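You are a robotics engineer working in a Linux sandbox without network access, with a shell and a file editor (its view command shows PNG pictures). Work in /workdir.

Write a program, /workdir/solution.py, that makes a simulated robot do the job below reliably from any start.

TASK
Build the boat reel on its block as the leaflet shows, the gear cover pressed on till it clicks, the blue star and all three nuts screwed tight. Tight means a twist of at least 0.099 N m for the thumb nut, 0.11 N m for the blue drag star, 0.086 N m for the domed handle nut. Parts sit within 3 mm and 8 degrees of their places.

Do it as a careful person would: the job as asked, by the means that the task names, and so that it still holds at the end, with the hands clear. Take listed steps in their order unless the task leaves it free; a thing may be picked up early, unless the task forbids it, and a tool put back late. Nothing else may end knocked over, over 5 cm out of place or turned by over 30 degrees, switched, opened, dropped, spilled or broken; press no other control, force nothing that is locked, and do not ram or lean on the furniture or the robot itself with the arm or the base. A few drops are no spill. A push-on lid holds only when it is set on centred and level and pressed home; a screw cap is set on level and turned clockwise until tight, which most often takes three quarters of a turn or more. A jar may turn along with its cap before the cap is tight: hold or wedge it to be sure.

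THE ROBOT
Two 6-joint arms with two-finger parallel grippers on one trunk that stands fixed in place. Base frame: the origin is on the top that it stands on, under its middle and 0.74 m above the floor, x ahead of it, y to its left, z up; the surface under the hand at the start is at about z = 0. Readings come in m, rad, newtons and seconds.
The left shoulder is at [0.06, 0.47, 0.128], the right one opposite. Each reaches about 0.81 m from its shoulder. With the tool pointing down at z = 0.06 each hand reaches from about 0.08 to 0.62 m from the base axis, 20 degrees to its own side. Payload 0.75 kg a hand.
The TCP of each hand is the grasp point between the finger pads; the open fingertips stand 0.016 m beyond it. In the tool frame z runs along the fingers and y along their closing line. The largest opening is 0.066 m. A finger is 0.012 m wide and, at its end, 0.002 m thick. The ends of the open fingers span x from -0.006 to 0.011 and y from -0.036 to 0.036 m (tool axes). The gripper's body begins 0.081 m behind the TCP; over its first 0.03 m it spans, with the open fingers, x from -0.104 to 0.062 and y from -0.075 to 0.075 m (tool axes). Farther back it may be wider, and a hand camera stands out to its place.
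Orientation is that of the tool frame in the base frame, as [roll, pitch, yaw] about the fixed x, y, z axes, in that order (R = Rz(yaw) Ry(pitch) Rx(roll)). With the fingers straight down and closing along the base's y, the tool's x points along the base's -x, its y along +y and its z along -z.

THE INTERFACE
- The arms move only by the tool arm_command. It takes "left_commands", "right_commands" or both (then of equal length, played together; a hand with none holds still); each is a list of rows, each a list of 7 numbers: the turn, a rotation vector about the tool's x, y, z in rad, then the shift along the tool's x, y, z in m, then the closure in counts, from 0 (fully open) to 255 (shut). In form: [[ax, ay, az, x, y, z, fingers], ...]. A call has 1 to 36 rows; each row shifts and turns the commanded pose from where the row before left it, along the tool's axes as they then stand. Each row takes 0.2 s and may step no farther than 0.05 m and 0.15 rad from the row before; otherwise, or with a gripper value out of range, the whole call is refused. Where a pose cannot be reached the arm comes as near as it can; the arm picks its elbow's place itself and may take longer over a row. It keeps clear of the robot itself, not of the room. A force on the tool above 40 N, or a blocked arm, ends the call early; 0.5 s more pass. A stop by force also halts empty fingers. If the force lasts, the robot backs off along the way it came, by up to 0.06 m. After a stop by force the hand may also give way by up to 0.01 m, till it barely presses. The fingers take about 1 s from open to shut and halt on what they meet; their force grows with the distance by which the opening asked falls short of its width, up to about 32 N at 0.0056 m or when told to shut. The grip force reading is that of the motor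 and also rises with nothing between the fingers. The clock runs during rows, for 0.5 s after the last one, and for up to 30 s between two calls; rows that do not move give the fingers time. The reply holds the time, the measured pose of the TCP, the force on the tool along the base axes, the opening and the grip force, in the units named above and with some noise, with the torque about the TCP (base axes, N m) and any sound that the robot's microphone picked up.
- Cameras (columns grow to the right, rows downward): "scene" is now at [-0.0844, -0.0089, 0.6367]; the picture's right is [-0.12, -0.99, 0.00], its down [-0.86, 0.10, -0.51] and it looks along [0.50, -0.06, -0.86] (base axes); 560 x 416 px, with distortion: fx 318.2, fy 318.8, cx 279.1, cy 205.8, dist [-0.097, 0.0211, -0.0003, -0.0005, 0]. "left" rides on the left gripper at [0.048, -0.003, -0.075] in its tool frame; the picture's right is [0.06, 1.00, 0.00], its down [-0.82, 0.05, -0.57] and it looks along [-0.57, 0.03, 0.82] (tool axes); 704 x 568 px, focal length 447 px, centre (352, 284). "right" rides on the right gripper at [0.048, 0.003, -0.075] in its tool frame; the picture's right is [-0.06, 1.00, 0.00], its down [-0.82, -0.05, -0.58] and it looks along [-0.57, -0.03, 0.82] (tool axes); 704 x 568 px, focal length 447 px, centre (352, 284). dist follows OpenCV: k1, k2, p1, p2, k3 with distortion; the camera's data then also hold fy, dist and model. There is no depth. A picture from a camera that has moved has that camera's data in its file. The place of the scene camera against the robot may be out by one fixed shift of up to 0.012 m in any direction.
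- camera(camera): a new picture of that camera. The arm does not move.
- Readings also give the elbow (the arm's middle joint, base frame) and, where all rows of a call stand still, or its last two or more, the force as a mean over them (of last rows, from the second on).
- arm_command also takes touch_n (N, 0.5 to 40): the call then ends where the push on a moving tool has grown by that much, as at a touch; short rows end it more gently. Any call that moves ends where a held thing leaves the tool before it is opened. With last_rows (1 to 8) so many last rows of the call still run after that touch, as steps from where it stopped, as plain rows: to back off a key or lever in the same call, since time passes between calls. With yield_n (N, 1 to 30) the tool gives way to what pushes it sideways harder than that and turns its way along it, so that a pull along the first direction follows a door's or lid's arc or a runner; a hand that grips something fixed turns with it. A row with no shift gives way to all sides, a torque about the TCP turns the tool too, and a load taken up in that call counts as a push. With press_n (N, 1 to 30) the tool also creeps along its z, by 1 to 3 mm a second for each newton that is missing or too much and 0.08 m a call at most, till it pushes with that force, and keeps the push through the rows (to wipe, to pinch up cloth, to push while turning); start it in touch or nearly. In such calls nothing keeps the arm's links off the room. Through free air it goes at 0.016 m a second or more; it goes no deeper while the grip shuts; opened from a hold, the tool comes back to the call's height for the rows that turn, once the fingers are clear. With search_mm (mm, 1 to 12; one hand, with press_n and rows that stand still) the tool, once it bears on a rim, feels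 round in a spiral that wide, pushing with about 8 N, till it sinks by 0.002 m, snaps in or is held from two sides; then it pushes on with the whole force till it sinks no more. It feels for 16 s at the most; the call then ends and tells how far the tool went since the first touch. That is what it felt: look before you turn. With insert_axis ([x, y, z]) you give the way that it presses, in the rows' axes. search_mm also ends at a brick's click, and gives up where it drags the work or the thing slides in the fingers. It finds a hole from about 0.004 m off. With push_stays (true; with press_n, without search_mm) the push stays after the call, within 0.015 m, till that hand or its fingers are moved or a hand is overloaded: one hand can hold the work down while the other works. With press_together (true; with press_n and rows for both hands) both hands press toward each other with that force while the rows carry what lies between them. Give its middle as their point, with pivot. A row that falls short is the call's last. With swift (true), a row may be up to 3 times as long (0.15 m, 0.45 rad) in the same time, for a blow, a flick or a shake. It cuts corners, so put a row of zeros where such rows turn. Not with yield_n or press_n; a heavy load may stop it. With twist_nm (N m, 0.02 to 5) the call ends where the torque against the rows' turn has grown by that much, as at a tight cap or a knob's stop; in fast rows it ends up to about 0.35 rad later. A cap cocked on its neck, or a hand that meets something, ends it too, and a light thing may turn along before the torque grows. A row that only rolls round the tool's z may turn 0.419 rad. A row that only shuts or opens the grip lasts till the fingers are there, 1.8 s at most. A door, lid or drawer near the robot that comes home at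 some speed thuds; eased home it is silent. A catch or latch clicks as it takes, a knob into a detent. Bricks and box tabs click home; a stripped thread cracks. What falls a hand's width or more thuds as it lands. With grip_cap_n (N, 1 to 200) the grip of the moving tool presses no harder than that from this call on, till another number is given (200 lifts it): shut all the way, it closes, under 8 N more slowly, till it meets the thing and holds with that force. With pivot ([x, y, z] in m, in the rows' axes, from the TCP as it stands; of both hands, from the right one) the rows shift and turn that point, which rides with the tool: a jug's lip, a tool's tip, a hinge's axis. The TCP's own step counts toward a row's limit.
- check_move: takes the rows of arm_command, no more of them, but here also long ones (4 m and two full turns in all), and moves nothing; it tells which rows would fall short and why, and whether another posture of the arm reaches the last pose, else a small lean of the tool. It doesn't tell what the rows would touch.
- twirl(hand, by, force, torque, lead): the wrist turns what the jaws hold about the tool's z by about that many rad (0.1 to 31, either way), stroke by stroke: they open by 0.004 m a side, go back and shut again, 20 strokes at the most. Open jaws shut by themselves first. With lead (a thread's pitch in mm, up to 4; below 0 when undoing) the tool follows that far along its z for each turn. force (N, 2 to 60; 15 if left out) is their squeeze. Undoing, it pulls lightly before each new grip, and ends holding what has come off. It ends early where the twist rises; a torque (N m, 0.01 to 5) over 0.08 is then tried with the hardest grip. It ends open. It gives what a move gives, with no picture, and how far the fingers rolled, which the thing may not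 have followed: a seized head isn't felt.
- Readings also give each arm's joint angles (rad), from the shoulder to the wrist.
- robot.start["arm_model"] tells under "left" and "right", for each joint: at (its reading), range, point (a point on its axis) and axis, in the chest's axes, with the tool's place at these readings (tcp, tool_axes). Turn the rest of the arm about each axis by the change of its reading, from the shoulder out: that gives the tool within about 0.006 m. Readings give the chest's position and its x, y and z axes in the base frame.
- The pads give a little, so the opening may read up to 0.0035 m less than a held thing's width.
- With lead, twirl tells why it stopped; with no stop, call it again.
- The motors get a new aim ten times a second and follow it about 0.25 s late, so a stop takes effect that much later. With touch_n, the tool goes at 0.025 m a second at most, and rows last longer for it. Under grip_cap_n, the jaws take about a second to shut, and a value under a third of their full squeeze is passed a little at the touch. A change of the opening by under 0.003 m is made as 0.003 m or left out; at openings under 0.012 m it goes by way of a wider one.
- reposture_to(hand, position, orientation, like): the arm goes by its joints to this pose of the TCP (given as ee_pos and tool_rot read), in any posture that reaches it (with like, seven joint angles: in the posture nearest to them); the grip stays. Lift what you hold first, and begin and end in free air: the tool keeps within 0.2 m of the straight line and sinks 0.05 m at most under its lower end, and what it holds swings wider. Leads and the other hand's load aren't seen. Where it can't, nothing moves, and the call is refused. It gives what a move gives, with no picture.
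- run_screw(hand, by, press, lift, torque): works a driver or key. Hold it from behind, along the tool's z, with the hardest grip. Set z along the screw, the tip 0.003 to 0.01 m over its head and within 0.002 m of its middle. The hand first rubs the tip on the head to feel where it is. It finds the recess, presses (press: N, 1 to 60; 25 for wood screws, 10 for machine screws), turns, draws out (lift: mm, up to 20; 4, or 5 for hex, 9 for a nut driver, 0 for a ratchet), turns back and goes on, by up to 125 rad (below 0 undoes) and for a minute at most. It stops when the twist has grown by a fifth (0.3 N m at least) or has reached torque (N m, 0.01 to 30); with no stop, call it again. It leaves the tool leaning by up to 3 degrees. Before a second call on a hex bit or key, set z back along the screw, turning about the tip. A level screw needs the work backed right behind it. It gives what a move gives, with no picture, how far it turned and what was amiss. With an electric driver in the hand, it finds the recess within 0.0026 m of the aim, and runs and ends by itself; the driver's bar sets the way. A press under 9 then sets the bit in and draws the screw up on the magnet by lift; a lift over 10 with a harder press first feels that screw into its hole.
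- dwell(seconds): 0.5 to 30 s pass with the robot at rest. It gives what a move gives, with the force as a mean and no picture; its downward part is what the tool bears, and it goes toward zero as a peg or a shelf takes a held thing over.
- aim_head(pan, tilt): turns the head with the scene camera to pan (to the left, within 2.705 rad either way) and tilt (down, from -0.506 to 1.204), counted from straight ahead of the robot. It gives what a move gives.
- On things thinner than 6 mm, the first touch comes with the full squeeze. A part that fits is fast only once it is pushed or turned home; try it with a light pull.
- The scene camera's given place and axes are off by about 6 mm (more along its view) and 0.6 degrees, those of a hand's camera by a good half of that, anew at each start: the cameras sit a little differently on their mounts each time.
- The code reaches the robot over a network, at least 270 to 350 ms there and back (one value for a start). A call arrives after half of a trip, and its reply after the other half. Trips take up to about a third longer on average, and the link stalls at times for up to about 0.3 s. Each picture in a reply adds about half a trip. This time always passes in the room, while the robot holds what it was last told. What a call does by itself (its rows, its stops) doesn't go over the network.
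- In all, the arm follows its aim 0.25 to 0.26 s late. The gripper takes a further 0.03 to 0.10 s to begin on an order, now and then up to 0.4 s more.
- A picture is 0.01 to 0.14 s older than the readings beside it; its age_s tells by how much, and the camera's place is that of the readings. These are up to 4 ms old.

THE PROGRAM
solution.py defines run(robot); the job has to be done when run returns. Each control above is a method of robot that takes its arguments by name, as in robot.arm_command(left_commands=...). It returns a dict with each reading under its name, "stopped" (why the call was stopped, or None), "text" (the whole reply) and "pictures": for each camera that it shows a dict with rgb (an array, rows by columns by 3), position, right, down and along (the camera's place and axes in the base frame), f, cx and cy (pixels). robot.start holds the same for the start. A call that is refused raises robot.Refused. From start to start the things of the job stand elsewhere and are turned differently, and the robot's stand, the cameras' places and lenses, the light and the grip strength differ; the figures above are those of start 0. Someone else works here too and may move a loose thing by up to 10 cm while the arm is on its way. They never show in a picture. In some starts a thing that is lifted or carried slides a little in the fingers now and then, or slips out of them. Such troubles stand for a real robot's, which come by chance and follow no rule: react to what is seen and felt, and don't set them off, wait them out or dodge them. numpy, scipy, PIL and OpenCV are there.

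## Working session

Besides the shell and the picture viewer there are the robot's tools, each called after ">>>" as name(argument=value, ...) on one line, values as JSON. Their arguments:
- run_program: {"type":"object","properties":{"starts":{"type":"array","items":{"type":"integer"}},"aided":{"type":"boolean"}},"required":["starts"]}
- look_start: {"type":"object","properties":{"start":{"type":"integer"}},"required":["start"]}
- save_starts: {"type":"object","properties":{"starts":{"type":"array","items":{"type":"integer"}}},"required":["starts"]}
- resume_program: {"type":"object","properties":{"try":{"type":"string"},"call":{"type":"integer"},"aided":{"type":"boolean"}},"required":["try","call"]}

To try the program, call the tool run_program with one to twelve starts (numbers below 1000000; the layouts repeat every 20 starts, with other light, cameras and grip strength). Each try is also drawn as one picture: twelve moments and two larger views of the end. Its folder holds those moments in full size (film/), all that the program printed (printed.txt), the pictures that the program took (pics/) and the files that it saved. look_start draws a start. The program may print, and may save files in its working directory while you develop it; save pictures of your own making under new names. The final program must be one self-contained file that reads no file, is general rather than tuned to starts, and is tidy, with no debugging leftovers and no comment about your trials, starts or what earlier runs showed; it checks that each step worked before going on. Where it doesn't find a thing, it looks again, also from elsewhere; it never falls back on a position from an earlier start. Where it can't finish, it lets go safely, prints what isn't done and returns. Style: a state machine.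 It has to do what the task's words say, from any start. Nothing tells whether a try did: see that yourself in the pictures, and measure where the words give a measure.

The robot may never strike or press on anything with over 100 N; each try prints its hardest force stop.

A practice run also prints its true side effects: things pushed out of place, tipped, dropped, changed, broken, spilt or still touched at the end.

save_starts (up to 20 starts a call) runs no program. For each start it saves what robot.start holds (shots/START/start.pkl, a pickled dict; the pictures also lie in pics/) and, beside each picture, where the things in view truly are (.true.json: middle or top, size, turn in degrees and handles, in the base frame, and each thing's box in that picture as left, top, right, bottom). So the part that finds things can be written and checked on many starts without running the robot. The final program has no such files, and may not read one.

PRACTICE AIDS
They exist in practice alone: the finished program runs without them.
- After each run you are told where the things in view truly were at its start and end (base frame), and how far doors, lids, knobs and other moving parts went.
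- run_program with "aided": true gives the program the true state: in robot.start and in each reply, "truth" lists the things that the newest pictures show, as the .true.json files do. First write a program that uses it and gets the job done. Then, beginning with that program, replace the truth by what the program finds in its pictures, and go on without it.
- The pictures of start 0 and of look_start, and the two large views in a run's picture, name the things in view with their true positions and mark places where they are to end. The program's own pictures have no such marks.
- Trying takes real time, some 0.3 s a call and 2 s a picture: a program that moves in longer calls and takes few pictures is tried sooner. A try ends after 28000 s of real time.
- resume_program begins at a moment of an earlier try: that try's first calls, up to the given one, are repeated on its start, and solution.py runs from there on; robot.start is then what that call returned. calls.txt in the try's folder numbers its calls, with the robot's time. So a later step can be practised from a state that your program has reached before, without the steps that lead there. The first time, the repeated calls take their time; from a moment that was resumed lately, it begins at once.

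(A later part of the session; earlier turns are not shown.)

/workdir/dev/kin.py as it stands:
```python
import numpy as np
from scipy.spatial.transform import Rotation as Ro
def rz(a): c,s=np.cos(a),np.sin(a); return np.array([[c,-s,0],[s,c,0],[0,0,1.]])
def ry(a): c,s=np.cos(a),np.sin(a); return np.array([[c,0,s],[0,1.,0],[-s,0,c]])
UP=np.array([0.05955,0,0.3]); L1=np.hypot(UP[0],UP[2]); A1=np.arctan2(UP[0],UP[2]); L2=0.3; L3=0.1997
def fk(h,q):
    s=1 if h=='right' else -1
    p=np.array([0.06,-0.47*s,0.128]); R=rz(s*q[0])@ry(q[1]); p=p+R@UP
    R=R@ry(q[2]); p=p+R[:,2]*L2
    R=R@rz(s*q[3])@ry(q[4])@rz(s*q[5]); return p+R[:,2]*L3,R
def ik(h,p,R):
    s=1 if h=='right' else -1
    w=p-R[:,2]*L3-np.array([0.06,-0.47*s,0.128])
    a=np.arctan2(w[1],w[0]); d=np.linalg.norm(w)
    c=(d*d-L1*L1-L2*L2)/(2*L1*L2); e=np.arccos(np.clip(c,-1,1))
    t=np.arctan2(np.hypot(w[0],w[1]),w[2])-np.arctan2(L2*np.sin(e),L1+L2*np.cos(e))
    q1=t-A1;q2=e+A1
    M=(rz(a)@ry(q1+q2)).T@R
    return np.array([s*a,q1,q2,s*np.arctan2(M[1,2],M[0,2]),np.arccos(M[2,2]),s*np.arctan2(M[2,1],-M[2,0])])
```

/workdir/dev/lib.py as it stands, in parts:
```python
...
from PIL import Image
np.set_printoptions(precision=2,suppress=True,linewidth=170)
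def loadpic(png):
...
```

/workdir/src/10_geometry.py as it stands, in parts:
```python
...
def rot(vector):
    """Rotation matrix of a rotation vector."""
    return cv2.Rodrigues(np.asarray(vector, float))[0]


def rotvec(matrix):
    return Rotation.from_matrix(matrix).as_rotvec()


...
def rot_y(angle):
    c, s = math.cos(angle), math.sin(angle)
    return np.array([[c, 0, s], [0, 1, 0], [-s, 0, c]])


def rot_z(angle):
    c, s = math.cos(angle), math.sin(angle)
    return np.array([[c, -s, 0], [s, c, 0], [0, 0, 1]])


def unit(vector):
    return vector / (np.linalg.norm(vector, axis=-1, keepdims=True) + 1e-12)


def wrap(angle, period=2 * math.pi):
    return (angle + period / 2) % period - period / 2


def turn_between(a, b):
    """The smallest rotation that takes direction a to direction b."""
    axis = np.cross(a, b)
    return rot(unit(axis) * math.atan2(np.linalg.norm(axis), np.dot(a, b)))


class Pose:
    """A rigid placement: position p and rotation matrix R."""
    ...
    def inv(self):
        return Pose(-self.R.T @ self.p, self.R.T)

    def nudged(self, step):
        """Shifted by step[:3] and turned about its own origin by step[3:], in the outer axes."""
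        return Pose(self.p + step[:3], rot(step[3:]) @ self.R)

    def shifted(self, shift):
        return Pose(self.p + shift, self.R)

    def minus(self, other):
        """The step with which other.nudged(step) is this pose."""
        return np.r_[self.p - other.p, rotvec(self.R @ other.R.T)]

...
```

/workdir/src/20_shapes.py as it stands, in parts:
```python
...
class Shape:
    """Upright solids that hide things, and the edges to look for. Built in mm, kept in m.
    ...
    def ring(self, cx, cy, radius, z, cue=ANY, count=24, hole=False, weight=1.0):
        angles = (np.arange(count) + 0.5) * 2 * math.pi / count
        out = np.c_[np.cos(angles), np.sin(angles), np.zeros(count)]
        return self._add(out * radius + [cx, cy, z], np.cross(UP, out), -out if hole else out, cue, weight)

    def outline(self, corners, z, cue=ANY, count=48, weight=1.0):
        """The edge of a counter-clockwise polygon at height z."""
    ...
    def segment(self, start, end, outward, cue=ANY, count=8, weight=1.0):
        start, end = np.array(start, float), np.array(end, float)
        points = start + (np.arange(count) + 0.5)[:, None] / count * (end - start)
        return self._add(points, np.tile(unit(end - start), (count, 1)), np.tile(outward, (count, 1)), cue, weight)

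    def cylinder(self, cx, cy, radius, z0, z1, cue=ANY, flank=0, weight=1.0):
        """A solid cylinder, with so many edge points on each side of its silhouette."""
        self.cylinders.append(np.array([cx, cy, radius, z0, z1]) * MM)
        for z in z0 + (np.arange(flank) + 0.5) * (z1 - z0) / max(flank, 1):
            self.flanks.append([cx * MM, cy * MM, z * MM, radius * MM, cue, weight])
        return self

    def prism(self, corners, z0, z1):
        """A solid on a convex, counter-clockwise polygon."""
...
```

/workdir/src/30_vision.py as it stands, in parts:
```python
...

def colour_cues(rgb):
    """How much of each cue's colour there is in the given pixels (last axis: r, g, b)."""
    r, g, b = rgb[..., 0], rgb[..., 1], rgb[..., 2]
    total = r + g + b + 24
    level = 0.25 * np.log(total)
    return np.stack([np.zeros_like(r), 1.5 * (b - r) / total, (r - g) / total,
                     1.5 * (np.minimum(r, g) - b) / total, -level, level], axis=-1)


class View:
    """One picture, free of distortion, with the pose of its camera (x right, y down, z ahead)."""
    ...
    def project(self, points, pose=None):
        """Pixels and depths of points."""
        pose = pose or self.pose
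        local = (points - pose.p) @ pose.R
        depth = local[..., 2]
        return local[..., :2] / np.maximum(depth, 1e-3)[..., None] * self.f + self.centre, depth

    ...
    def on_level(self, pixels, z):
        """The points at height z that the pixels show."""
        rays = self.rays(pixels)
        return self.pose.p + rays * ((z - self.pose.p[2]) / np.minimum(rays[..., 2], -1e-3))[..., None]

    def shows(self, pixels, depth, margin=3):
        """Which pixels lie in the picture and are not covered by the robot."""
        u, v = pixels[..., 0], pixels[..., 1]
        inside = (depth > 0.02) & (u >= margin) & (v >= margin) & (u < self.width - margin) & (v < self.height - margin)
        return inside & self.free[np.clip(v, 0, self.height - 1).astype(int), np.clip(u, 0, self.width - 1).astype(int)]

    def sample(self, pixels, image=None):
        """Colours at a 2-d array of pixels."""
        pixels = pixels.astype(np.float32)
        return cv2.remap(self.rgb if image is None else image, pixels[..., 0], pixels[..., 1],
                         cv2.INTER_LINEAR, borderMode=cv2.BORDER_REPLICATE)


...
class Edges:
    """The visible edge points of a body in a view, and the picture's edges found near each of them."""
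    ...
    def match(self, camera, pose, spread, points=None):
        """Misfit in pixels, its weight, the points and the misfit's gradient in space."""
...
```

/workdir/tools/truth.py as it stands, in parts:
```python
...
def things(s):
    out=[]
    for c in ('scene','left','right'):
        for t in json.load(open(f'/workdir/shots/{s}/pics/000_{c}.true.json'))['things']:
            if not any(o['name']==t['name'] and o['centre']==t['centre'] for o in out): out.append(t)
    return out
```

```bash
cd /workdir; cat >> src/10_geometry.py <<'EOF'


def twists_about(point, axes):
    """The twists (shift at the origin, turn) of shifts along the axes and turns about them at point."""
    return np.block([[axes, np.cross(point, axes.T).T], [np.zeros((3, 3)), axes]])
EOF
cat > src/40_belief.py <<'EOF'
# ---------------------------------------------------------------- what is known, and how well

class Unknown:
    """A vector or a pose whose error has a slot in the joint covariance."""

    def __init__(self, belief, value, sigma):
        self.value = value
        size = len(belief.cov)
        self.slot = slice(size, size + len(sigma))
        belief.cov = np.pad(belief.cov, (0, len(sigma)))
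        belief.unknowns.append(self)
        belief.forget(self, sigma)

    def nudge(self, step):
        self.value = self.value.nudged(step) if isinstance(self.value, Pose) else self.value + step


class Belief:
    """A Kalman filter over the arms' errors, the cameras' mounts and the places of the parts."""

    def __init__(self):
        self.cov, self.unknowns = np.zeros((0, 0)), []

    def forget(self, unknown, sigma):
        self.cov[unknown.slot, :] = self.cov[:, unknown.slot] = 0
        self.loosen(unknown, sigma)

    def loosen(self, unknown, sigma):
        self.cov[unknown.slot, unknown.slot] += np.diag(np.square(sigma))

    def redefine(self, unknown, rows):
        """From now on the unknown's error is rows @ (all errors so far)."""
        self.cov[unknown.slot, :] = rows @ self.cov
        self.cov[:, unknown.slot] = self.cov @ rows.T

    def nudge(self, step):
        for unknown in self.unknowns:
            unknown.nudge(step[unknown.slot])

    def observe(self, rows, misfit, sigma):
        """Take in that rows @ errors = misfit, give or take sigma."""
        gain = np.linalg.solve(rows @ self.cov @ rows.T + np.diag(np.square(sigma)), rows @ self.cov).T
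        self.nudge(gain @ misfit)
        self.cov -= gain @ rows @ self.cov

    def snapshot(self):
        return self.cov.copy(), [unknown.value for unknown in self.unknowns]

    def restore(self, snapshot):
        self.cov = snapshot[0].copy()
        for unknown, value in zip(self.unknowns, snapshot[1]):
            unknown.value = value

    def absorb(self, view, camera, bodies, others=(), widest=8.0):
        """Fit the bodies' edges to a picture. Gives the share and number of edge points found of each."""
        size = len(self.cov)
        total, cov = np.zeros(size), self.cov
        motions = [body.twists() - camera.twists() for body in bodies]
        spreads = [self._pixel_spread(view, camera, body, motion) for body, motion in zip(bodies, motions)]
        spreads = np.minimum(spreads, widest)
        while True:
            view.pose = camera.pose
            found = [Edges(view, body, (*bodies, *others), 2 + 2.5 * spread) for body, spread in zip(bodies, spreads)]
            for _ in range(3):
                info, pull, eye = np.zeros((size, size)), np.zeros(size), camera.pose
                for edges, motion, spread in zip(found, motions, spreads):
                    if len(edges.points) > 3:
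                        hessian, gradient = edges.normal_equations(eye, edges.body.pose, spread)
                        info += motion.T @ hessian @ motion
                        pull -= motion.T @ gradient
                cov = np.linalg.solve(np.eye(size) + self.cov @ info, self.cov)
                step = cov @ (pull + info @ total) - total
                self.nudge(step)
                total += step
            if spreads.max() <= FINE_PIXELS:
                break
            spreads = np.maximum(spreads * 0.6, FINE_PIXELS)
        self.cov, view.pose = (cov + cov.T) / 2, camera.pose
        return [edges.support(view.pose, edges.body.pose) for edges in found]

    def _pixel_spread(self, view, camera, body, motion):
        """How far the body may lie from where it is expected in the picture."""
        point = body.pose(body.shape.points.mean(axis=0))
        shift = np.linalg.inv(twists_about(point, np.eye(3))) @ motion
        cov = shift @ self.cov @ shift.T
        ray = point - camera.pose.p
        lateral = np.trace(cov[:3, :3]) - unit(ray) @ cov[:3, :3] @ unit(ray)
        turn = np.trace(cov[3:, 3:]) * body.shape.points.var(axis=0).sum() / 3
        return max(1.3, math.sqrt(max(lateral + turn, 0)) * view.f / np.linalg.norm(ray))
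EOF
python - <<'EOF'
import re
p='/workdir/src/30_vision.py'; s=open(p).read()
s=s.replace('''
def colour_cues(rgb):''','''
FINE_PIXELS = 0.8


def colour_cues(rgb):''',1)
s+='''
    def normal_equations(self, camera, pose, spread):
        """Hessian and gradient of the misfit for a twist of the body, allowing for a model that is a little off."""
        misfit, weight, world, gradient = self.match(camera, pose, spread)
        rows = np.c_[gradient, np.cross(world, gradient), np.ones(len(world))]
        weight = weight / max(1.0, 0.5 * spread ** 2)
        hessian, pull = rows.T @ (rows * weight[:, None]), rows.T @ (weight * misfit)
        slack = np.zeros((7, 7))
        slack[:6, :6] = twists_about(world.mean(axis=0), np.eye(3)) * ([0.08 * MM] * 3 + [0.03 * DEG] * 3)
        slack[6, 6] = 0.3
        damp = np.linalg.inv(np.eye(7) + hessian @ slack @ slack.T)
        return (damp @ hessian)[:6, :6], (damp @ pull)[:6]

    def support(self, camera, pose):
        """The share of the visible edge points that lie on an edge of the picture, and their number."""
        if not len(self.points):
            return 0.0, 0.0
        return self.match(camera, pose, 1.0)[1].sum() / self.weights.sum() / 0.8, self.weights.sum()
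'''
open(p,'w').write(s)
EOF
cat > src/50_arm.py <<'EOF'
# ---------------------------------------------------------------- the arms

SHOULDER = np.array([0.06, -0.47, 0.128])
UPPER_ARM, FOREARM, HAND = np.array([0.05955, 0.0, 0.3]), 0.3, 0.1997
JOINTS_LOW = np.array([-1.2, -1.7, 0.45, -1.7, 0.25, -3.0])
JOINTS_HIGH = np.array([1.322, 1.19, 2.9, 1.7, 2.16, 3.0])
FRICTION = np.array([0.006, 0.0105, 0.008, 0.012, 0.005, 0.008])
DOWN = np.diag([-1.0, 1.0, -1.0])
OPEN = 0.066
TIP = 0.016


def forward(mirror, q):
    """The tool's pose in the base frame, and the joints' twists. mirror is 1 on the right, -1 on the left."""
    p, R, twists = SHOULDER * [1, mirror, 1], np.eye(3), []
    links = (None, UPPER_ARM, FOREARM * UP, None, None, HAND * UP)
    for angle, link, rolls in zip(q, links, (True, False, False, True, False, True)):
        axis = mirror * R[:, 2] if rolls else R[:, 1]
        twists.append(np.r_[np.cross(p, axis), axis])
        R = R @ (rot_z(mirror * angle) if rolls else rot_y(angle))
        p = p if link is None else p + R @ link
    return Pose(p, R), np.array(twists).T


def inverse(mirror, p, R):
    """The joint angles for any number of tool poses. Beyond the reach, the elbow comes out straight."""
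    wrist = p - R[..., 2] * HAND - SHOULDER * [1, mirror, 1]
    upper, kink = np.linalg.norm(UPPER_ARM), math.atan2(UPPER_ARM[0], UPPER_ARM[2])
    waist = np.arctan2(wrist[..., 1], wrist[..., 0])
    bend = np.arccos(np.clip((np.sum(wrist ** 2, axis=-1) - upper ** 2 - FOREARM ** 2) / (2 * upper * FOREARM), -1, 1))
    pitch = (np.arctan2(np.hypot(wrist[..., 0], wrist[..., 1]), wrist[..., 2])
             - np.arctan2(FOREARM * np.sin(bend), upper + FOREARM * np.cos(bend)))
    c, s, cp, sp = np.cos(waist), np.sin(waist), np.cos(pitch + bend), np.sin(pitch + bend)
    rest = np.stack([np.stack([c * cp, s * cp, -sp], -1), np.stack([-s, c, 0 * c], -1),
                     np.stack([c * sp, s * sp, cp], -1)], -2) @ R
    return np.stack([mirror * waist, pitch - kink, bend + kink, mirror * np.arctan2(rest[..., 1, 2], rest[..., 0, 2]),
                     np.arccos(np.clip(rest[..., 2, 2], -1, 1)),
                     mirror * np.arctan2(rest[..., 2, 1], -rest[..., 2, 0])], -1)


def finger_shape(gap):
    """The edges of both fingers that the hand's camera sees, in the tool frame."""
    shape = Shape()
    for side in (1, -1):
        near, far = np.array([7.5, side * gap * 500, 16]), np.array([-2.55, side * gap * 500, 16])
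        outer = near + [0, side * 1.56, 0]
        back, inward = np.array([0.199, side * 0.447, -1]), np.array([-0.358, side * 0.1, -1])
        shape.segment(near - [1, 0, 0], far + [1, 0, 0], [0, -side, 0], DARK, 8)
        shape.segment(near + [0, side * 0.4, 0], outer - [0, side * 0.4, 0], [1, 0, 0.3], DARK, 2)
        shape.segment(outer + back, outer + 28 * back, [1, side, 0], DARK, 16)
        shape.segment(far + inward, far + 45 * inward, [-1, -side, 0], DARK, 20)
    return shape


class Placed(Body):
    """A camera or a thing whose pose is estimated, on the table or riding on an arm's tool."""

    def __init__(self, belief, shape, pose, sigma, carrier=None):
        self.belief, self.shape, self.carrier = belief, shape, carrier
        self.place = Unknown(belief, pose, sigma)

    @property
    def pose(self):
        return self.carrier.pose * self.place.value if self.carrier else self.place.value

    def twists(self):
        """How it moves with each of the estimated errors."""
        rows = self.carrier.twists() if self.carrier else np.zeros((6, len(self.belief.cov)))
        rows[:, self.place.slot] = twists_about(self.pose.p, self.carrier.pose.R if self.carrier else np.eye(3))
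        return rows

    def hand_to(self, carrier):
        """Let it ride on another carrier (None: the table), where it is now."""
        pose, motion = self.pose, self.twists()
        self.carrier, self.place.value = carrier, carrier.pose.inv() * pose if carrier else pose
        frame = twists_about(pose.p, carrier.pose.R if carrier else np.eye(3))
        self.belief.redefine(self.place, np.linalg.solve(frame, motion - carrier.twists() if carrier else motion))


class Arm:
    """One arm: where its tool truly is on the board, and how to move it in spite of friction."""

    WOBBLE = np.array([0.4 * MM] * 3 + [0.1 * DEG] * 3)

    def __init__(self, robot, side, belief, base):
        self.robot, self.side, self.belief = robot, side, belief
        self.mirror = 1 if side == "right" else -1
        self.base = Unknown(belief, base, [8 * MM, 8 * MM, 1.5 * MM, 0.2 * DEG, 0.2 * DEG, 1 * DEG])
        self.offsets = Unknown(belief, np.zeros(6), np.array([2, 1.5, 2, 6, 3, 5]) * DEG)
        self.backlash = Unknown(belief, np.zeros(6), np.array([0.1, 0.05, 0.05, 0.15, 0.1, 0.15]) * DEG)
        self.sag = Unknown(belief, np.zeros(2), [1 * DEG] * 2)
        self.wobble = Unknown(belief, np.zeros(6), self.WOBBLE)
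        self.play, self.bias, self.friction = np.zeros(6), np.zeros(6), FRICTION.copy()
        self.aim = self._read_pose(robot.start)
        self.q, self.gap, self.closure = inverse(self.mirror, self.aim.p, self.aim.R), OPEN, 0
        self.given_mount = self.aim.inv() * View(robot.start["pictures"][side]).pose
        self.camera = Placed(belief, None, self.given_mount, [3.5 * MM, 2 * MM, 4.5 * MM] + [0.4 * DEG] * 3, self)
        self.fingers = Placed(belief, finger_shape(OPEN), Pose(), [0.1 * MM] * 3 + [0.05 * DEG] * 3, self)
        self._update()
        tool_shift = np.linalg.inv(twists_about(self.pose.p, np.eye(3)))[:3] @ self.twists()
        tool_shift[:, self.base.slot] = 0
        belief.observe(tool_shift, np.zeros(3), [8 * MM] * 3)

    def _read_pose(self, reply):
        return Pose(reply[self.side + "_ee_pos"], Rotation.from_euler("xyz", reply[self.side + "_tool_rot"]).as_matrix())

    @staticmethod
    def _levers(q):
        """How hard gravity bends the shoulder and the elbow, from the middle of the work area on."""
        fore = np.sin(q[..., 1] + q[..., 2])
        return np.stack([0.55 * (np.sin(q[..., 1] + 0.2) - 0.5) + 0.45 * (fore - 1), fore - 1], -1)

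    def _errors(self, q):
        errors = self.offsets.value + self.backlash.value * self.play + 0 * q
        errors[..., 1:3] += self.sag.value * self._levers(q)
        return errors

    def _update(self):
        """Work out the true pose anew if the readings or the estimates have changed."""
        key = np.r_[self.q + self._errors(self.q), self.base.value.p, self.wobble.value].tobytes()
        if key != getattr(self, "_key", None):
            tool, self._joint_twists = forward(self.mirror, self.q + self._errors(self.q))
            self._key, self._pose = key, (self.base.value * tool).nudged(self.wobble.value)

    @property
    def pose(self):
        self._update()
        return self._pose

    def twists(self):
        self._update()
        base, rows = self.base.value, np.zeros((6, len(self.belief.cov)))
        joints = twists_about(base.p, base.R) @ self._joint_twists
        rows[:, self.base.slot] = twists_about(base.p, np.eye(3))
        rows[:, self.offsets.slot] = joints
        rows[:, self.backlash.slot] = joints * self.play
        rows[:, self.sag.slot] = joints[:, 1:3] * self._levers(self.q)
        rows[:, self.wobble.slot] = twists_about(self._pose.p, np.eye(3))
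        return rows

    def joints_for(self, p, R):
        """The joint readings at which the tool truly has these poses."""
        back, wobble = self.base.value.inv(), self.wobble.value
        q = inverse(self.mirror, back(p - wobble[:3]), back.R @ rot(-wobble[3:]) @ R)
        q = q - self._errors(q - self.offsets.value)
        q[..., 5] = wrap(q[..., 5])
        return q

    def room(self, p, R):
        """How far the joints stay from their limits at these poses (rad; below 0: out of reach)."""
        q = self.joints_for(p, R)
        straight = q[..., 2] + self.offsets.value[2] - 0.3
        radius = np.linalg.norm(UPPER_ARM) * np.sin(q[..., 1] + 0.196) + FOREARM * np.sin(q[..., 1] + q[..., 2])
        limits = np.minimum(q - JOINTS_LOW, JOINTS_HIGH - q).min(axis=-1)
        return np.minimum(np.minimum(limits, straight), 3 * (radius - 0.16))

    def _moved_to(self, q, via=()):
        """Take in new joint readings, reached by way of the given ones."""
        way = np.diff([self.q, *via, q], axis=0)
        for step in way:
            self.play = np.clip(self.play + step / 0.002, -1, 1)
        keep = math.exp(-np.sum(np.abs(way) * [1, 1, 1, 0.5, 0.5, 0.15]) / 0.6)
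        rows = np.zeros((6, len(self.belief.cov)))
        rows[:, self.wobble.slot] = keep * np.eye(6)
        self.belief.redefine(self.wobble, rows)
        self.belief.loosen(self.wobble, self.WOBBLE * math.sqrt(1 - keep ** 2))
        self.q, self.wobble.value = q, keep * self.wobble.value

    def take_in(self, reply, via=()):
        read = self._read_pose(reply)
        self._moved_to(inverse(self.mirror, read.p, read.R), via)
        self.gap, self.reply = reply[self.side + "_finger_gap"], reply

    def picture(self):
        """A new view from this hand, with the fingers masked."""
        view = View(self.robot.camera(camera=self.side)["pictures"][self.side])
        read = view.pose * self.given_mount.inv()
        self._moved_to(inverse(self.mirror, read.p, read.R))
        covered, y = np.zeros((view.height, view.width), np.uint8), self.gap * 500
        finger = np.array([[7.5, y, 16], [7.5, y + 1.6, 16], [16.5, y + 21.7, -29], [16.5, y + 120, -29],
                           [-25, y + 120, -50], [-26.1, y + 6.6, -50], [-2.5, y, 16]]) * MM
        for side in (1, -1):
            corners = view.project(finger * [1, side, 1], self.camera.place.value)[0]
            cv2.fillPoly(covered, [np.round(corners).astype(np.int32)], 1)
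        view.free, view.pose = cv2.dilate(covered, np.ones((9, 9), np.uint8)) == 0, self.camera.pose
        return view

    def _rows(self, aims):
        rows = []
        for aim in aims:
            turn, shift = rotvec(self.aim.R.T @ aim.R), aim.p - self.aim.p
            count = math.ceil(max(np.linalg.norm(turn) / 0.145, np.linalg.norm(shift) / 0.048, 1e-6))
            for k in range(count):
                axes = self.aim.R @ rot(turn * k / count)
                rows.append([*map(float, turn / count), *map(float, axes.T @ shift / count), self.closure])
            self.aim = aim
        return rows

    def send(self, rows, via=(), **options):
        for first in range(0, len(rows), 36):
            reply = self.robot.arm_command(**{self.side + "_commands": rows[first:first + 36]}, **options)
            if reply["stopped"]:
                break
        self.take_in(reply, via)
        return reply

    def drive(self, path, free=True, rest=1, **options):
        """Lead the joints through the path. Each aim runs ahead by the joint's friction."""
        at, lead, aims = self.q.copy(), np.zeros(6), []
        for q in path:
            moves = np.abs(q - at) > [0.0004, 0.0005, 0.0005, 0.001, 0.001, 0.003]
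            lead, at = np.where(moves, np.sign(q - at), lead), np.where(moves, q, at)
            aims.append(forward(self.mirror, at + self.bias + lead * self.friction)[0])
        start = self.q
        reply = self.send(self._rows(aims + aims[-1:] * rest), path[:-1], **options)
        if free:
            moved = (np.abs(self.q - start) > 0.002) & (lead != 0)
            self.bias += np.where(moved, at - self.q, 0) * 0.7
        return reply

    def line(self, start, goal, pace):
        """Joint readings along a straight line, from the readings start to the tool pose goal."""
        first = (self.base.value * forward(self.mirror, start + self._errors(start))[0]).nudged(self.wobble.value)
        end = self.joints_for(goal.p, goal.R)
        swing = rotvec(turn_between(first.R[:, 2], goal.R[:, 2]))
        count = math.ceil(max(np.linalg.norm(goal.p - first.p) / pace, np.linalg.norm(swing) / (3 * pace),
                              abs(end[5] - start[5]) / 0.14, 1e-6))
        shares = np.arange(1, count + 1) / count
        path = self.joints_for(first.p + shares[:, None] * (goal.p - first.p),
                               np.array([rot(swing * share) @ first.R for share in shares]))
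        path[:, 5] = start[5] + shares * (end[5] - start[5])
        return list(path)

    def go(self, *goals, pace=0.03, **options):
        """Move the tool in straight lines through the poses."""
        path = [self.q]
        for goal in goals:
            path += self.line(path[-1], goal, pace)
        return self.drive(path[1:], **options)

    def settle(self, goal, within=0.5 * MM, tries=4):
        """Correct what the friction has left over."""
        for _ in range(tries):
            off = goal.minus(self.pose)
            if np.linalg.norm(off[:3]) < within and np.linalg.norm(off[3:]) < 1 * DEG:
                return True
            self.go(goal)
        return False

    def grip(self, gap, rest=2, **options):
        """Open or close the fingers to a gap."""
        self.closure = int(round(255 * np.clip(1 - gap / OPEN, 0, 1)))
        return self.send([[0, 0, 0, 0, 0, 0, self.closure]] * (1 + rest), **options)
EOF
python - <<'EOF'
import sys; sys.path.insert(0,'/workdir/dev')
from lib import *
import kin
q=np.array([1.1,.3,1.2,.2,1.4,-2.])
for h,m in(('right',1),('left',-1)):
    T,tw=forward(m,q); p,R=kin.fk(h,q); print(T.p-p,np.abs(T.R-R).max(),inverse(m,T.p,T.R))
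    d=np.array([forward(m,q+1e-6*np.eye(6)[k])[0].minus(T)/1e-6 for k in range(6)]).T
    print(np.abs(twists_about(T.p,np.eye(3))@d-tw).max())
import pickle
print(pickle.load(open('/workdir/dev/d3.pkl','rb'))[0])
L=pickle.load(open('/workdir/runs/007_start2/log.pkl','rb'))
for l in L[-8:]:
    if l[0]=='camera': print({k:v for k,v in l[3]['right'].items() if k!='rgb'})
    else: print(l[2]['right_ee_pos'],l[2]['right_tool_rot'],l[2]['right_joint angles'],l[2]['right_finger_gap'])
EOF
```

```text
[0. 0. 0.] 0.0 [ 1.1  0.3  1.2  0.2  1.4 -2. ]
2.2830858406597265e-07
[0. 0. 0.] 0.0 [ 1.1  0.3  1.2  0.2  1.4 -2. ]
2.2830858406597265e-07
{'bx': np.float64(146.92756804264022), 'by': np.float64(271.69505660648946), 'kx': np.float64(51.78186809417599), 'ky0': np.float64(-77.05511154338939), 'ky1': np.float64(62.57824466737359), 'kz': np.float64(28.791021579890835), 'rx': np.float64(28.819489873500142), 'rr': 10, 'rz': np.float64(41.05674387770442), 'cx0': 27, 'cx1': np.float64(43.96489896806422), 'cy': np.float64(20.944207184338726), 'cz': np.float64(38.74154338940274), 'hx': np.float64(37.192855296592256), 'hy': np.float64(11.041811357624487), 'hr': np.float64(3.288168807313949), 'hz': np.float64(42.52109200770295), 'px': np.float64(21.923925736796726), 'py': np.float64(23.688487467659392), 'qx': np.float64(18.943065296282548), 'qy': np.float64(26.211960435815527), 'pr': np.float64(4.562132575899465), 'qr': np.float64(3.71198378761214), 'pz': np.float64(84.49528355104218), 'sr': np.float64(2.9113476437337864), 'sz': np.float64(102.29714233543756), 'nr': np.float64(1.9998075670841873), 'nz': np.float64(107.68162815334506), 'wr': np.float64(4.558390271679095), 'wz': np.float64(43.565300054881675), 'ly0': np.float64(-53.88326873405192), 'ly1': np.float64(33.06958103425684), 'lx':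 np.float64(28.66985342324254), 'lr': 8, 'lz': np.float64(8.031685422480537), 'lh': np.float64(3.6056610150073665), 'ln': np.float64(2.882056050819283), 'dy': np.float64(-24.49427376411178), 'dr': np.float64(3.9501691115906445), 'dz': np.float64(53.50751357050028), 'er': np.float64(1.4604660642908072), 'ez': np.float64(65.48125763321936), 'gr': np.float64(18.538834039645106), 'gh': np.float64(4.105277232994612), 'sdr': np.float64(14.86564870646219), 'sdh': np.float64(3.5335401460953193), 'kb': np.float64(-0.9585552507508928), 'ry0': np.float64(-33.997042922337904), 'ry1': np.float64(33.42811469521539), 'rr0': np.float64(16.13229684080506), 'rr1': np.float64(13.737597955832197), 'lr0': np.float64(25.800756709362574), 'lr1': np.float64(13.938495703859605), 'f1': np.float64(28.305385008904405), 'f2': np.float64(31.774538492032868), 'fx': np.float64(21.92172321501219), 'fz': np.float64(71.86631586797795), 'f3': np.float64(39.08705306834803), 'f4': np.float64(39.087884281386316), 'fw': np.float64(31.07046024129161), 'fy': np.float64(69.71657182795639)}
{'position': array([ 0.12, -0.18,  0.23]), 'right': array([-0.68,  0.74,  0.  ]), 'down': array([0.6 , 0.55, 0.58]), 'along': array([ 0.43,  0.4 , -0.81]), 'f': 447.2, 'cx': 352.0, 'cy': 284.0, 'age_s': 0.126}
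[0.1601, -0.1503, 0.1534] [-3.14, 0.012, -2.34] [1.272, -0.054, 0.0, 1.887, -0.007, 1.299, 0.471] 0.0189
{'position': array([ 0.12, -0.18,  0.23]), 'right': array([-0.68,  0.74, -0.  ]), 'down': array([0.6 , 0.55, 0.59]), 'along': array([ 0.43,  0.4 , -0.81]), 'f': 447.2, 'cx': 352.0, 'cy': 284.0, 'age_s': 0.118}
[0.1596, -0.1501, 0.1527] [-3.14, 0.011, -2.342] [1.272, -0.052, 0.0, 1.887, -0.005, 1.299, 0.473] 0.0
{'position': array([ 0.12, -0.18,  0.23]), 'right': array([-0.67,  0.74,  0.  ]), 'down': array([0.6 , 0.55, 0.58]), 'along': array([ 0.43,  0.39, -0.81]), 'f': 447.2, 'cx': 352.0, 'cy': 284.0, 'age_s': 0.104}
[0.1601, -0.1506, 0.1524] [-3.136, 0.009, -2.342] [1.272, -0.051, 0.0, 1.887, -0.009, 1.3, 0.475] 0.0657
{'position': array([ 0.12, -0.18,  0.23]), 'right': array([-0.67,  0.74, -0.  ]), 'down': array([0.6 , 0.55, 0.58]), 'along': array([ 0.43,  0.39, -0.81]), 'f': 447.2, 'cx': 352.0, 'cy': 284.0, 'age_s': 0.1}
[0.2477, -0.3514, 0.2469] [3.138, -0.007, 3.138] [0.557, -0.449, 0.0, 1.944, 0.007, 1.649, 0.562] 0.0657
```

```bash
cd /workdir; cat > src/35_parts.py <<'EOF'
# ---------------------------------------------------------------- the board and the reel's parts

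BOARD_TOP = 14 * MM
SPINDLE = np.array([-60.0, 0.0, 0.0]) * MM


def rounded(x, y0, y1, r0, r1):
    """A box from -x to x and y0 to y1, with corners of radius r0 at y0 and r1 at y1."""
    return np.vstack([arc(x - r1, y1 - r1, r1, 0, 90, 7), arc(r1 - x, y1 - r1, r1, 90, 180, 7),
                      arc(r0 - x, y0 + r0, r0, 180, 270, 9), arc(x - r0, y0 + r0, r0, 270, 360, 9)])


def board_shape():
    return Shape().outline(box(-147, 147, -272, 272), 14, BLUE, 200)


def frame_shape():
    shape, block, base = Shape(), box(-51.8, 51.8, -77.1, 62.6), rounded(28.8, -34, 33.4, 16.1, 13.7)
    shape.prism(block, 14, 28.8).outline(block, 28.8, DARK, 120)
    shape.prism(base, 28.8, 41).outline(base, 41, RED, 64)
    shape.prism(box(-22, 22, 28.3, 31.8), 58, 72).prism(box(-31, 31, 37, 39), 56, 70)
    for side in (1, -1):
        clamp = box(*sorted([side * 28, side * 44]), -21, 21)
        shape.prism(clamp, 28.8, 38.7).outline(clamp, 38.7, LIGHT, 40)
        shape.ring(side * 37.2, 11, 3.3, 42.5, count=12).ring(side * 37.2, -11, 3.3, 42.5, count=12)
        for x, y, radius in ((21.9, 23.7, 4.56), (18.9, -26.2, 3.7)):
            shape.cylinder(side * x, y, radius, 41, 84.5, flank=8).ring(side * x, y, radius, 84.5, count=16)
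        shape.cylinder(side * 21.9, 23.7, 2.9, 84.5, 102.3, flank=5).ring(side * 21.9, 23.7, 2.5, 102.3, count=12)
    return shape.cylinder(0, 0, 2, 41, 106.6, flank=10).ring(0, 0, 2, 106.6, count=12).ring(0, 0, 4.56, 43.6, count=16)


def plate_shape():
    edge = rounded(28.7, -53.9, 33.1, 25.8, 13.9)
    shape = Shape().prism(edge, 0, 8).outline(edge, 8, RED, 80).ring(0, 0, 2.9, 8, RED, 12, hole=True)
    for side in (1, -1):
        shape.ring(side * 21.9, 23.7, 3.6, 8, RED, 12, hole=True)
    shape.cylinder(0, -24.5, 3.95, 8, 53.5, flank=10).ring(0, -24.5, 3.95, 53.5, count=12)
    return shape.cylinder(0, -24.5, 2.5, 53.5, 64, flank=3).ring(0, -24.5, 2.5, 63.5, count=12)
EOF
cat >> src/30_vision.py <<'EOF'


def boldness(view, points, outward, cues, weights, width):
    """For each of many placements (first axis): how well the colours change across the edges as expected."""
    (inner, depth), (outer, _) = view.project(points - width * outward), view.project(points + width * outward)
    seen = view.shows(inner, depth) & view.shows(outer, depth)
    inner, outer = view.sample(inner), view.sample(outer)
    change = np.linalg.norm(inner - outer, axis=-1) / ((inner + outer).mean(axis=-1) / 2 + 25)
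    fade = (colour_cues(inner) - colour_cues(outer))[..., np.arange(len(cues)), cues]
    score = np.where(cues == ANY, np.minimum(change / 0.5, 1), np.clip(fade / 0.12, -0.3, 1))
    return np.where(seen, score, 0.3) @ weights / weights.sum()
EOF
cat >> src/40_belief.py <<'EOF'

    def lock_on(self, view, camera, bodies):
        """Search widely for where the bodies, which stand together, appear in the picture."""
        rng, motion = np.random.default_rng(0), bodies[0].twists() - camera.twists()
        probes = []
        for body in bodies:
            points, _, outward, cues, weights = body.shape.edges(body.pose.inv()(camera.pose.p))
            probes.append((body.pose(points[cues != ANY]), outward[cues != ANY] @ body.pose.R.T,
                           cues[cues != ANY], weights[cues != ANY]))
        points, outward, cues, weights = (np.concatenate(column) for column in zip(*probes))
        view.pose, prior = camera.pose, motion @ self.cov @ motion.T
        mean, cov = np.zeros(6), 1.5 * prior
        for width, count in ((10, 1500), (8, 500), (6, 400), (5, 300), (4, 300), (3, 300), (2.5, 300)):
            twists = rng.multivariate_normal(mean, cov, count)
            turns = Rotation.from_rotvec(twists[:, 3:]).as_matrix().transpose(0, 2, 1)
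            scores = boldness(view, points @ turns + twists[:, None, :3], outward @ turns, cues, weights, width * MM)
            scores -= 0.002 * np.sum(twists @ np.linalg.inv(prior) * twists, axis=1)
            best = twists[np.argsort(-scores)[:25]]
            mean, cov = best.mean(axis=0), 1.3 * np.cov(best.T) + 0.1 * cov
        shown = points[view.shows(*view.project(points))]
        rows, shifts, sigma = [], [], []
        for point in shown[::max(len(shown) // 8, 1)]:
            ray = point - camera.pose.p
            for across in np.linalg.svd(ray[None])[2][1:]:
                rows.append(np.r_[across, np.cross(point, across)] @ motion)
                shifts.append(across @ (rot(mean[3:]) @ point + mean[:3] - point))
                sigma.append(0.02 * np.linalg.norm(ray))
        if rows:
            self.observe(np.array(rows), np.array(shifts), sigma)
EOF
cat > src/60_cell.py <<'EOF'
# ---------------------------------------------------------------- the work place

class Trouble(Exception):
    """A step did not work."""


def level(yaw):
    """The tool pointing down, turned about the vertical."""
    return rot_z(yaw) @ DOWN


def board_in(view):
    """The pose of the board in a view from the head, or None."""
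    cues = colour_cues(cv2.blur(view.rgb, (3, 3)))
    pixels = np.stack(np.meshgrid(np.arange(view.width), np.arange(view.height)), -1)
    places = view.on_level(pixels, BOARD_TOP)
    near = (places[..., 0] > 0.02) & (places[..., 0] < 0.6) & (np.abs(places[..., 1]) < 0.45)
    if near.sum() < 1000:
        return None
    low, high = np.percentile(cues[near, BLUE], [30, 90])
    blue = cv2.morphologyEx((near & (cues[..., BLUE] > (low + high) / 2)).astype(np.uint8), cv2.MORPH_OPEN, np.ones((5, 5)))
    count, labels, stats, _ = cv2.connectedComponentsWithStats(blue)
    if count < 2:
        return None
    flat = places[labels == 1 + np.argmax(stats[1:, cv2.CC_STAT_AREA])][:, :2]
    centre, size, angle = cv2.minAreaRect(flat.astype(np.float32))
    if abs(max(size) - 0.545) > 0.04 or abs(min(size) - 0.295) > 0.04:
        return None
    return Pose([*centre, 0], rot_z(wrap(angle * DEG + (size[0] > size[1]) * math.pi / 2, math.pi)))


class Cell:
    """The robot and what it knows of its surroundings, in the board's axes."""

    def __init__(self, robot):
        self.robot, self.belief = robot, Belief()
        self.arms, self.things = {}, {}

    def find_board(self):
        """Spread the arms, look down with the head and set up the board's axes."""
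        self.arms = {side: Arm(self.robot, side, self.belief, Pose()) for side in ("left", "right")}
        for arm in self.arms.values():
            self.park(arm)
        for pan, tilt in ((0, 1.1), (0.15, 1.0), (-0.15, 1.2)):
            self.robot.aim_head(pan=pan, tilt=tilt)
            view = View(self.robot.camera(camera="scene")["pictures"]["scene"])
            board = board_in(view)
            if board:
                break
        else:
            raise Trouble("the board is not to be seen")
        self.base = board.inv()
        for arm in self.arms.values():
            arm.base.value = self.base
        self.board = Placed(self.belief, board_shape(), Pose(), [0.0] * 6)
        self.frame = Placed(self.belief, frame_shape(), Pose(SPINDLE), [0.2 * MM, 0.2 * MM, 0, 0, 0, 0.1 * DEG])
        self.head = Placed(self.belief, None, self.base * view.pose, [10 * MM] * 3 + [1 * DEG] * 3)
        return view

    def park(self, arm):
        arm.go(arm.base.value * Pose([0.32, -0.47 * arm.mirror, 0.24], DOWN), pace=0.04)

    def bodies(self):
        return [self.board, self.frame, *self.things.values()]

    def look(self, arm):
        """Take a picture with the hand's camera and fit what is known to it."""
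        view = arm.picture()
        bodies = self.bodies()
        view.support = dict(zip(bodies, self.belief.absorb(view, arm.camera, bodies)))
        return view

    def calibrate(self, arm):
        """Learn where the camera sits on the hand and what the joints' readings are off by."""
        out = -arm.mirror
        arm.go(Pose([0.0, out * 0.12, 0.24], level(arm.mirror * 1.2)), pace=0.04)
        view = arm.picture()
        free, view.free = view.free, np.ones_like(view.free)
        self.belief.absorb(view, arm.camera, [arm.fingers], widest=18)
        view = arm.picture()
        self.belief.lock_on(view, arm.camera, self.bodies())
        print(self.belief.absorb(view, arm.camera, self.bodies()))
        for x, y, z, yaw in ((-0.03, 0.07, 0.19, 1.2), (-0.04, 0.04, 0.17, 2.4), (-0.04, 0.03, 0.16, 0.0),
                             (0.04, 0.12, 0.12, 2.0), (-0.05, 0.15, 0.1, 1.4)):
            arm.go(Pose([x, out * y, z], level(arm.mirror * yaw)))
            print(self.look(arm).support.values())
EOF
cat > dev/harness.py <<'EOF'
"""Development only: records all calls, replays them offline."""
import pickle, copy, numpy as np, cv2, os
def pack(r):
    r=dict(r)
    if r.get('pictures'): r['pictures']={k:dict(v,rgb=cv2.imencode('.png',np.ascontiguousarray(v['rgb']),[cv2.IMWRITE_PNG_COMPRESSION,1])[1]) for k,v in r['pictures'].items()}
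    return r
def unpack(r):
    r=dict(r)
    if r.get('pictures'): r['pictures']={k:dict(v,rgb=cv2.imdecode(v['rgb'],1)) for k,v in r['pictures'].items()}
    return r
class Recorder:
    def __init__(s,robot,name='rec.pkl'):
        s._r=robot; s.start=robot.start; s.Refused=robot.Refused; s._f=open(name,'wb'); s.n=0; s.note('start',{},pack(robot.start))
    def note(s,name,kw,r): pickle.dump((name,kw,r),s._f); s._f.flush()
    def __getattr__(s,name):
        if name.startswith('_'): raise AttributeError(name)
        def f(**kw):
            r=getattr(s._r,name)(**kw); s.n+=1; s.note(name,kw,pack(r)); return r
        return f
    def __reduce__(s): return (str,('robot',))
def records(path):
    f=open(path,'rb')
    while True:
        try: yield pickle.load(f)
        except EOFError: return
class End(Exception): pass
class Replay:
    """Gives back the recorded replies; calls are matched by name in order."""
    class Refused(Exception): pass
    def __init__(s,path):
        s.L=[l for l in records(path) if l[0]!='note']; s.start=unpack(s.L[0][2]); s.n=0
    def note(s,*a): pass
    def __getattr__(s,name):
        if name.startswith('_'): raise AttributeError(name)
        def f(**kw):
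            if s.n+1>=len(s.L): raise End()
            if name=='camera':
                while s.L[s.n+1][0]!='camera':
                    s.n+=1
                    if s.n+1>=len(s.L): raise End()
            elif s.L[s.n+1][0]=='camera':
                return next(l[2] for l in s.L[s.n::-1] if l[0]!='camera')
            s.n+=1; return unpack(s.L[s.n][2])
        return f
    def __reduce__(s): return (str,('robot',))
EOF
cat > dev/x1.py <<'EOF'
def explore(robot):
    cell=Cell(robot); v=cell.find_board(); print('board',cell.base.inv().p,cell.base.inv().yaw)
    cell.things['plate']=Placed(cell.belief,plate_shape(),Pose([0,.1895,.021]),[1*MM,1*MM,.3*MM,.1*DEG,.1*DEG,1*DEG])
    cell.belief.lock_on(v,cell.head,cell.bodies()); print('head',cell.belief.absorb(v,cell.head,cell.bodies()))
    rng=np.random.default_rng(1)
    for arm in cell.arms.values():
        cell.calibrate(arm)
        print(arm.side,'offsets',arm.offsets.value/DEG,'mount',arm.camera.place.value.minus(arm.given_mount)*([1e3]*3+[1/DEG]*3))
        for k in range(16):
            if k%4==0: R=level(arm.mirror*rng.uniform(-0.5,3.3))
            g=Pose(np.array([-.05,-.01*arm.mirror,.135])+rng.uniform(-1,1,3)*[.008,.01,.006],R)
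            if k%4==0: arm.go(Pose(arm.pose.p*[1,1,0]+[0,0,.15],arm.pose.R),g.shifted([0,0,.01]))
            e=[]
            for i in range(3):
                arm.go(g); e.append(arm.pose.minus(g)[:3]*1e3)
            a=arm.pose; view=arm.picture(); b=arm.pose; s=cell.belief.absorb(view,arm.camera,cell.bodies())
            print(k,'%.2f'%arm.room(g.p,g.R),*e,'creep',b.minus(a)[:3]*1e3,'seen',arm.pose.minus(b)*([1e3]*3+[1/DEG]*3),'%.2f'%s[1][0],'bias',arm.bias*1e3)
        print('offsets',arm.offsets.value/DEG,'backlash',arm.backlash.value/DEG,'sag',arm.sag.value/DEG,arm.base.value.p*1e3)
        arm.go(arm.pose.shifted([0,0,.05])); cell.park(arm)
EOF
cat > solution.py <<'EOF'
import sys; sys.path.insert(0,'/workdir/dev')
import lib, harness
exec(open('/workdir/dev/x1.py').read(),lib.__dict__)
def run(robot):
    sys.stdout=open('log.txt','w',buffering=1)
    lib.explore(harness.Recorder(robot))
EOF
sed -i 's/np.set_printoptions(precision=2,suppress=True,linewidth=170)/np.set_printoptions(precision=2,suppress=True,linewidth=220,legacy="1.25")/' dev/lib.py
python - <<'EOF'
import sys; sys.path.insert(0,'/workdir/dev')
from lib import *
for s in range(20):
    st=pickle.load(open(f'/workdir/shots/{s}/start.pkl','rb'))
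    b=board_in(View(st['pictures']['scene'])); print(s,b and (b.p*1e3,round(b.yaw/DEG,1)),end='; ')
EOF
```

```text
0 None; 1 (array([285.35,  47.3 ,   0.  ]), 0.3); 2 (array([298.81,  -3.68,   0.  ]), 0.4); 3 (array([228.29,  -7.24,   0.  ]), -0.3); 4 None; 5 (array([299.6 , -39.51,   0.  ]), -0.6); 6 (array([213.01,  51.23,   0.  ]), -0.3); 7 (array([236.5 , -21.95,   0.  ]), 0.0); 8 (array([249.79,  53.09,   0.  ]), -0.0); 9 (array([240.65,  -1.05,   0.  ]), 0.3); 10 (array([241.1 ,  54.94,   0.  ]), 0.1); 11 (array([227.84,  -8.41,   0.  ]), 0.3); 12 (array([237.09,   0.2 ,   0.  ]), 0.5); 13 (array([240.25,  -5.29,   0.  ]), -0.0); 14 (array([249.92,  55.41,   0.  ]), 0.0); 15 (array([242.34,  -0.19,   0.  ]), -0.4); 16 (array([230.72, -20.21,   0.  ]), 0.2); 17 (array([315.79, -54.79,   0.  ]), 0.0); 18 None; 19 (array([344.34, -28.41,   0.  ]), 0.3); 
```

>>> run_program(starts=[2])

```text
start 2: the program ran to its end; ended at 233 s after 170 calls; force stops 0; side effects: none; picture: runs/008_start2/film.png
truly, at the start (base frame, m): spool with yellow line middle [0.113, 0.278, 0.026], turned -108.0 degrees; side plate middle [0.29, 0.178, 0.053], turned -90.0 degrees; steel pinion middle [0.356, -0.069, 0.021], turned -148.0 degrees; brass main gear middle [0.38, 0.17, 0.019], turned -90.0 degrees; black drag disc middle [0.375, 0.085, 0.023], turned -90.0 degrees; steel drag disc middle [0.375, 0.0, 0.023], turned -90.0 degrees; brass spacer sleeve middle [0.303, -0.262, 0.022], turned -141.0 degrees; crank handle middle [0.37, -0.15, 0.034], turned -90.0 degrees; thumb nut middle [0.234, 0.274, 0.022], turned -179.0 degrees; thumb nut middle [0.423, 0.152, 0.022], turned -40.0 degrees; black gear cover middle [0.213, -0.305, 0.011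], turned 161.0 degrees; blue drag star middle [0.19, -0.196, 0.026], turned -90.0 degrees; domed handle nut middle [0.122, -0.196, 0.007], turned 45.0 degrees; boat reel frame middle [0.23, -0.008, 0.061], turned -90.0 degrees; boat reel board middle [0.29, 0.0, 0.013], turned -90.0 degrees; boat reel leaflet middle [0.572, 0.016, 0.133], turned -89.0 degrees
truly, at the end (base frame, m): spool with yellow line middle [0.113, 0.278, 0.026], turned -108.0 degrees; side plate middle [0.29, 0.178, 0.053], turned -90.0 degrees; steel pinion middle [0.356, -0.069, 0.021], turned -148.0 degrees; brass main gear middle [0.38, 0.17, 0.019], turned -90.0 degrees; black drag disc middle [0.375, 0.085, 0.023], turned -90.0 degrees; steel drag disc middle [0.375, 0.0, 0.023], turned -90.0 degrees; brass spacer sleeve middle [0.303, -0.262, 0.022], turned -141.0 degrees; crank handle middle [0.37, -0.15, 0.034], turned -90.0 degrees; thumb nut middle [0.234, 0.274, 0.022], turned -179.0 degrees; thumb nut middle [0.423, 0.152, 0.022], turned -40.0 degrees; black gear cover middle [0.213, -0.305, 0.011], turned 161.0 degrees; blue drag star middle [0.19, -0.196, 0.026], turned -90.0 degrees; domed handle nut middle [0.122, -0.196, 0.007], turned 45.0 degrees
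```

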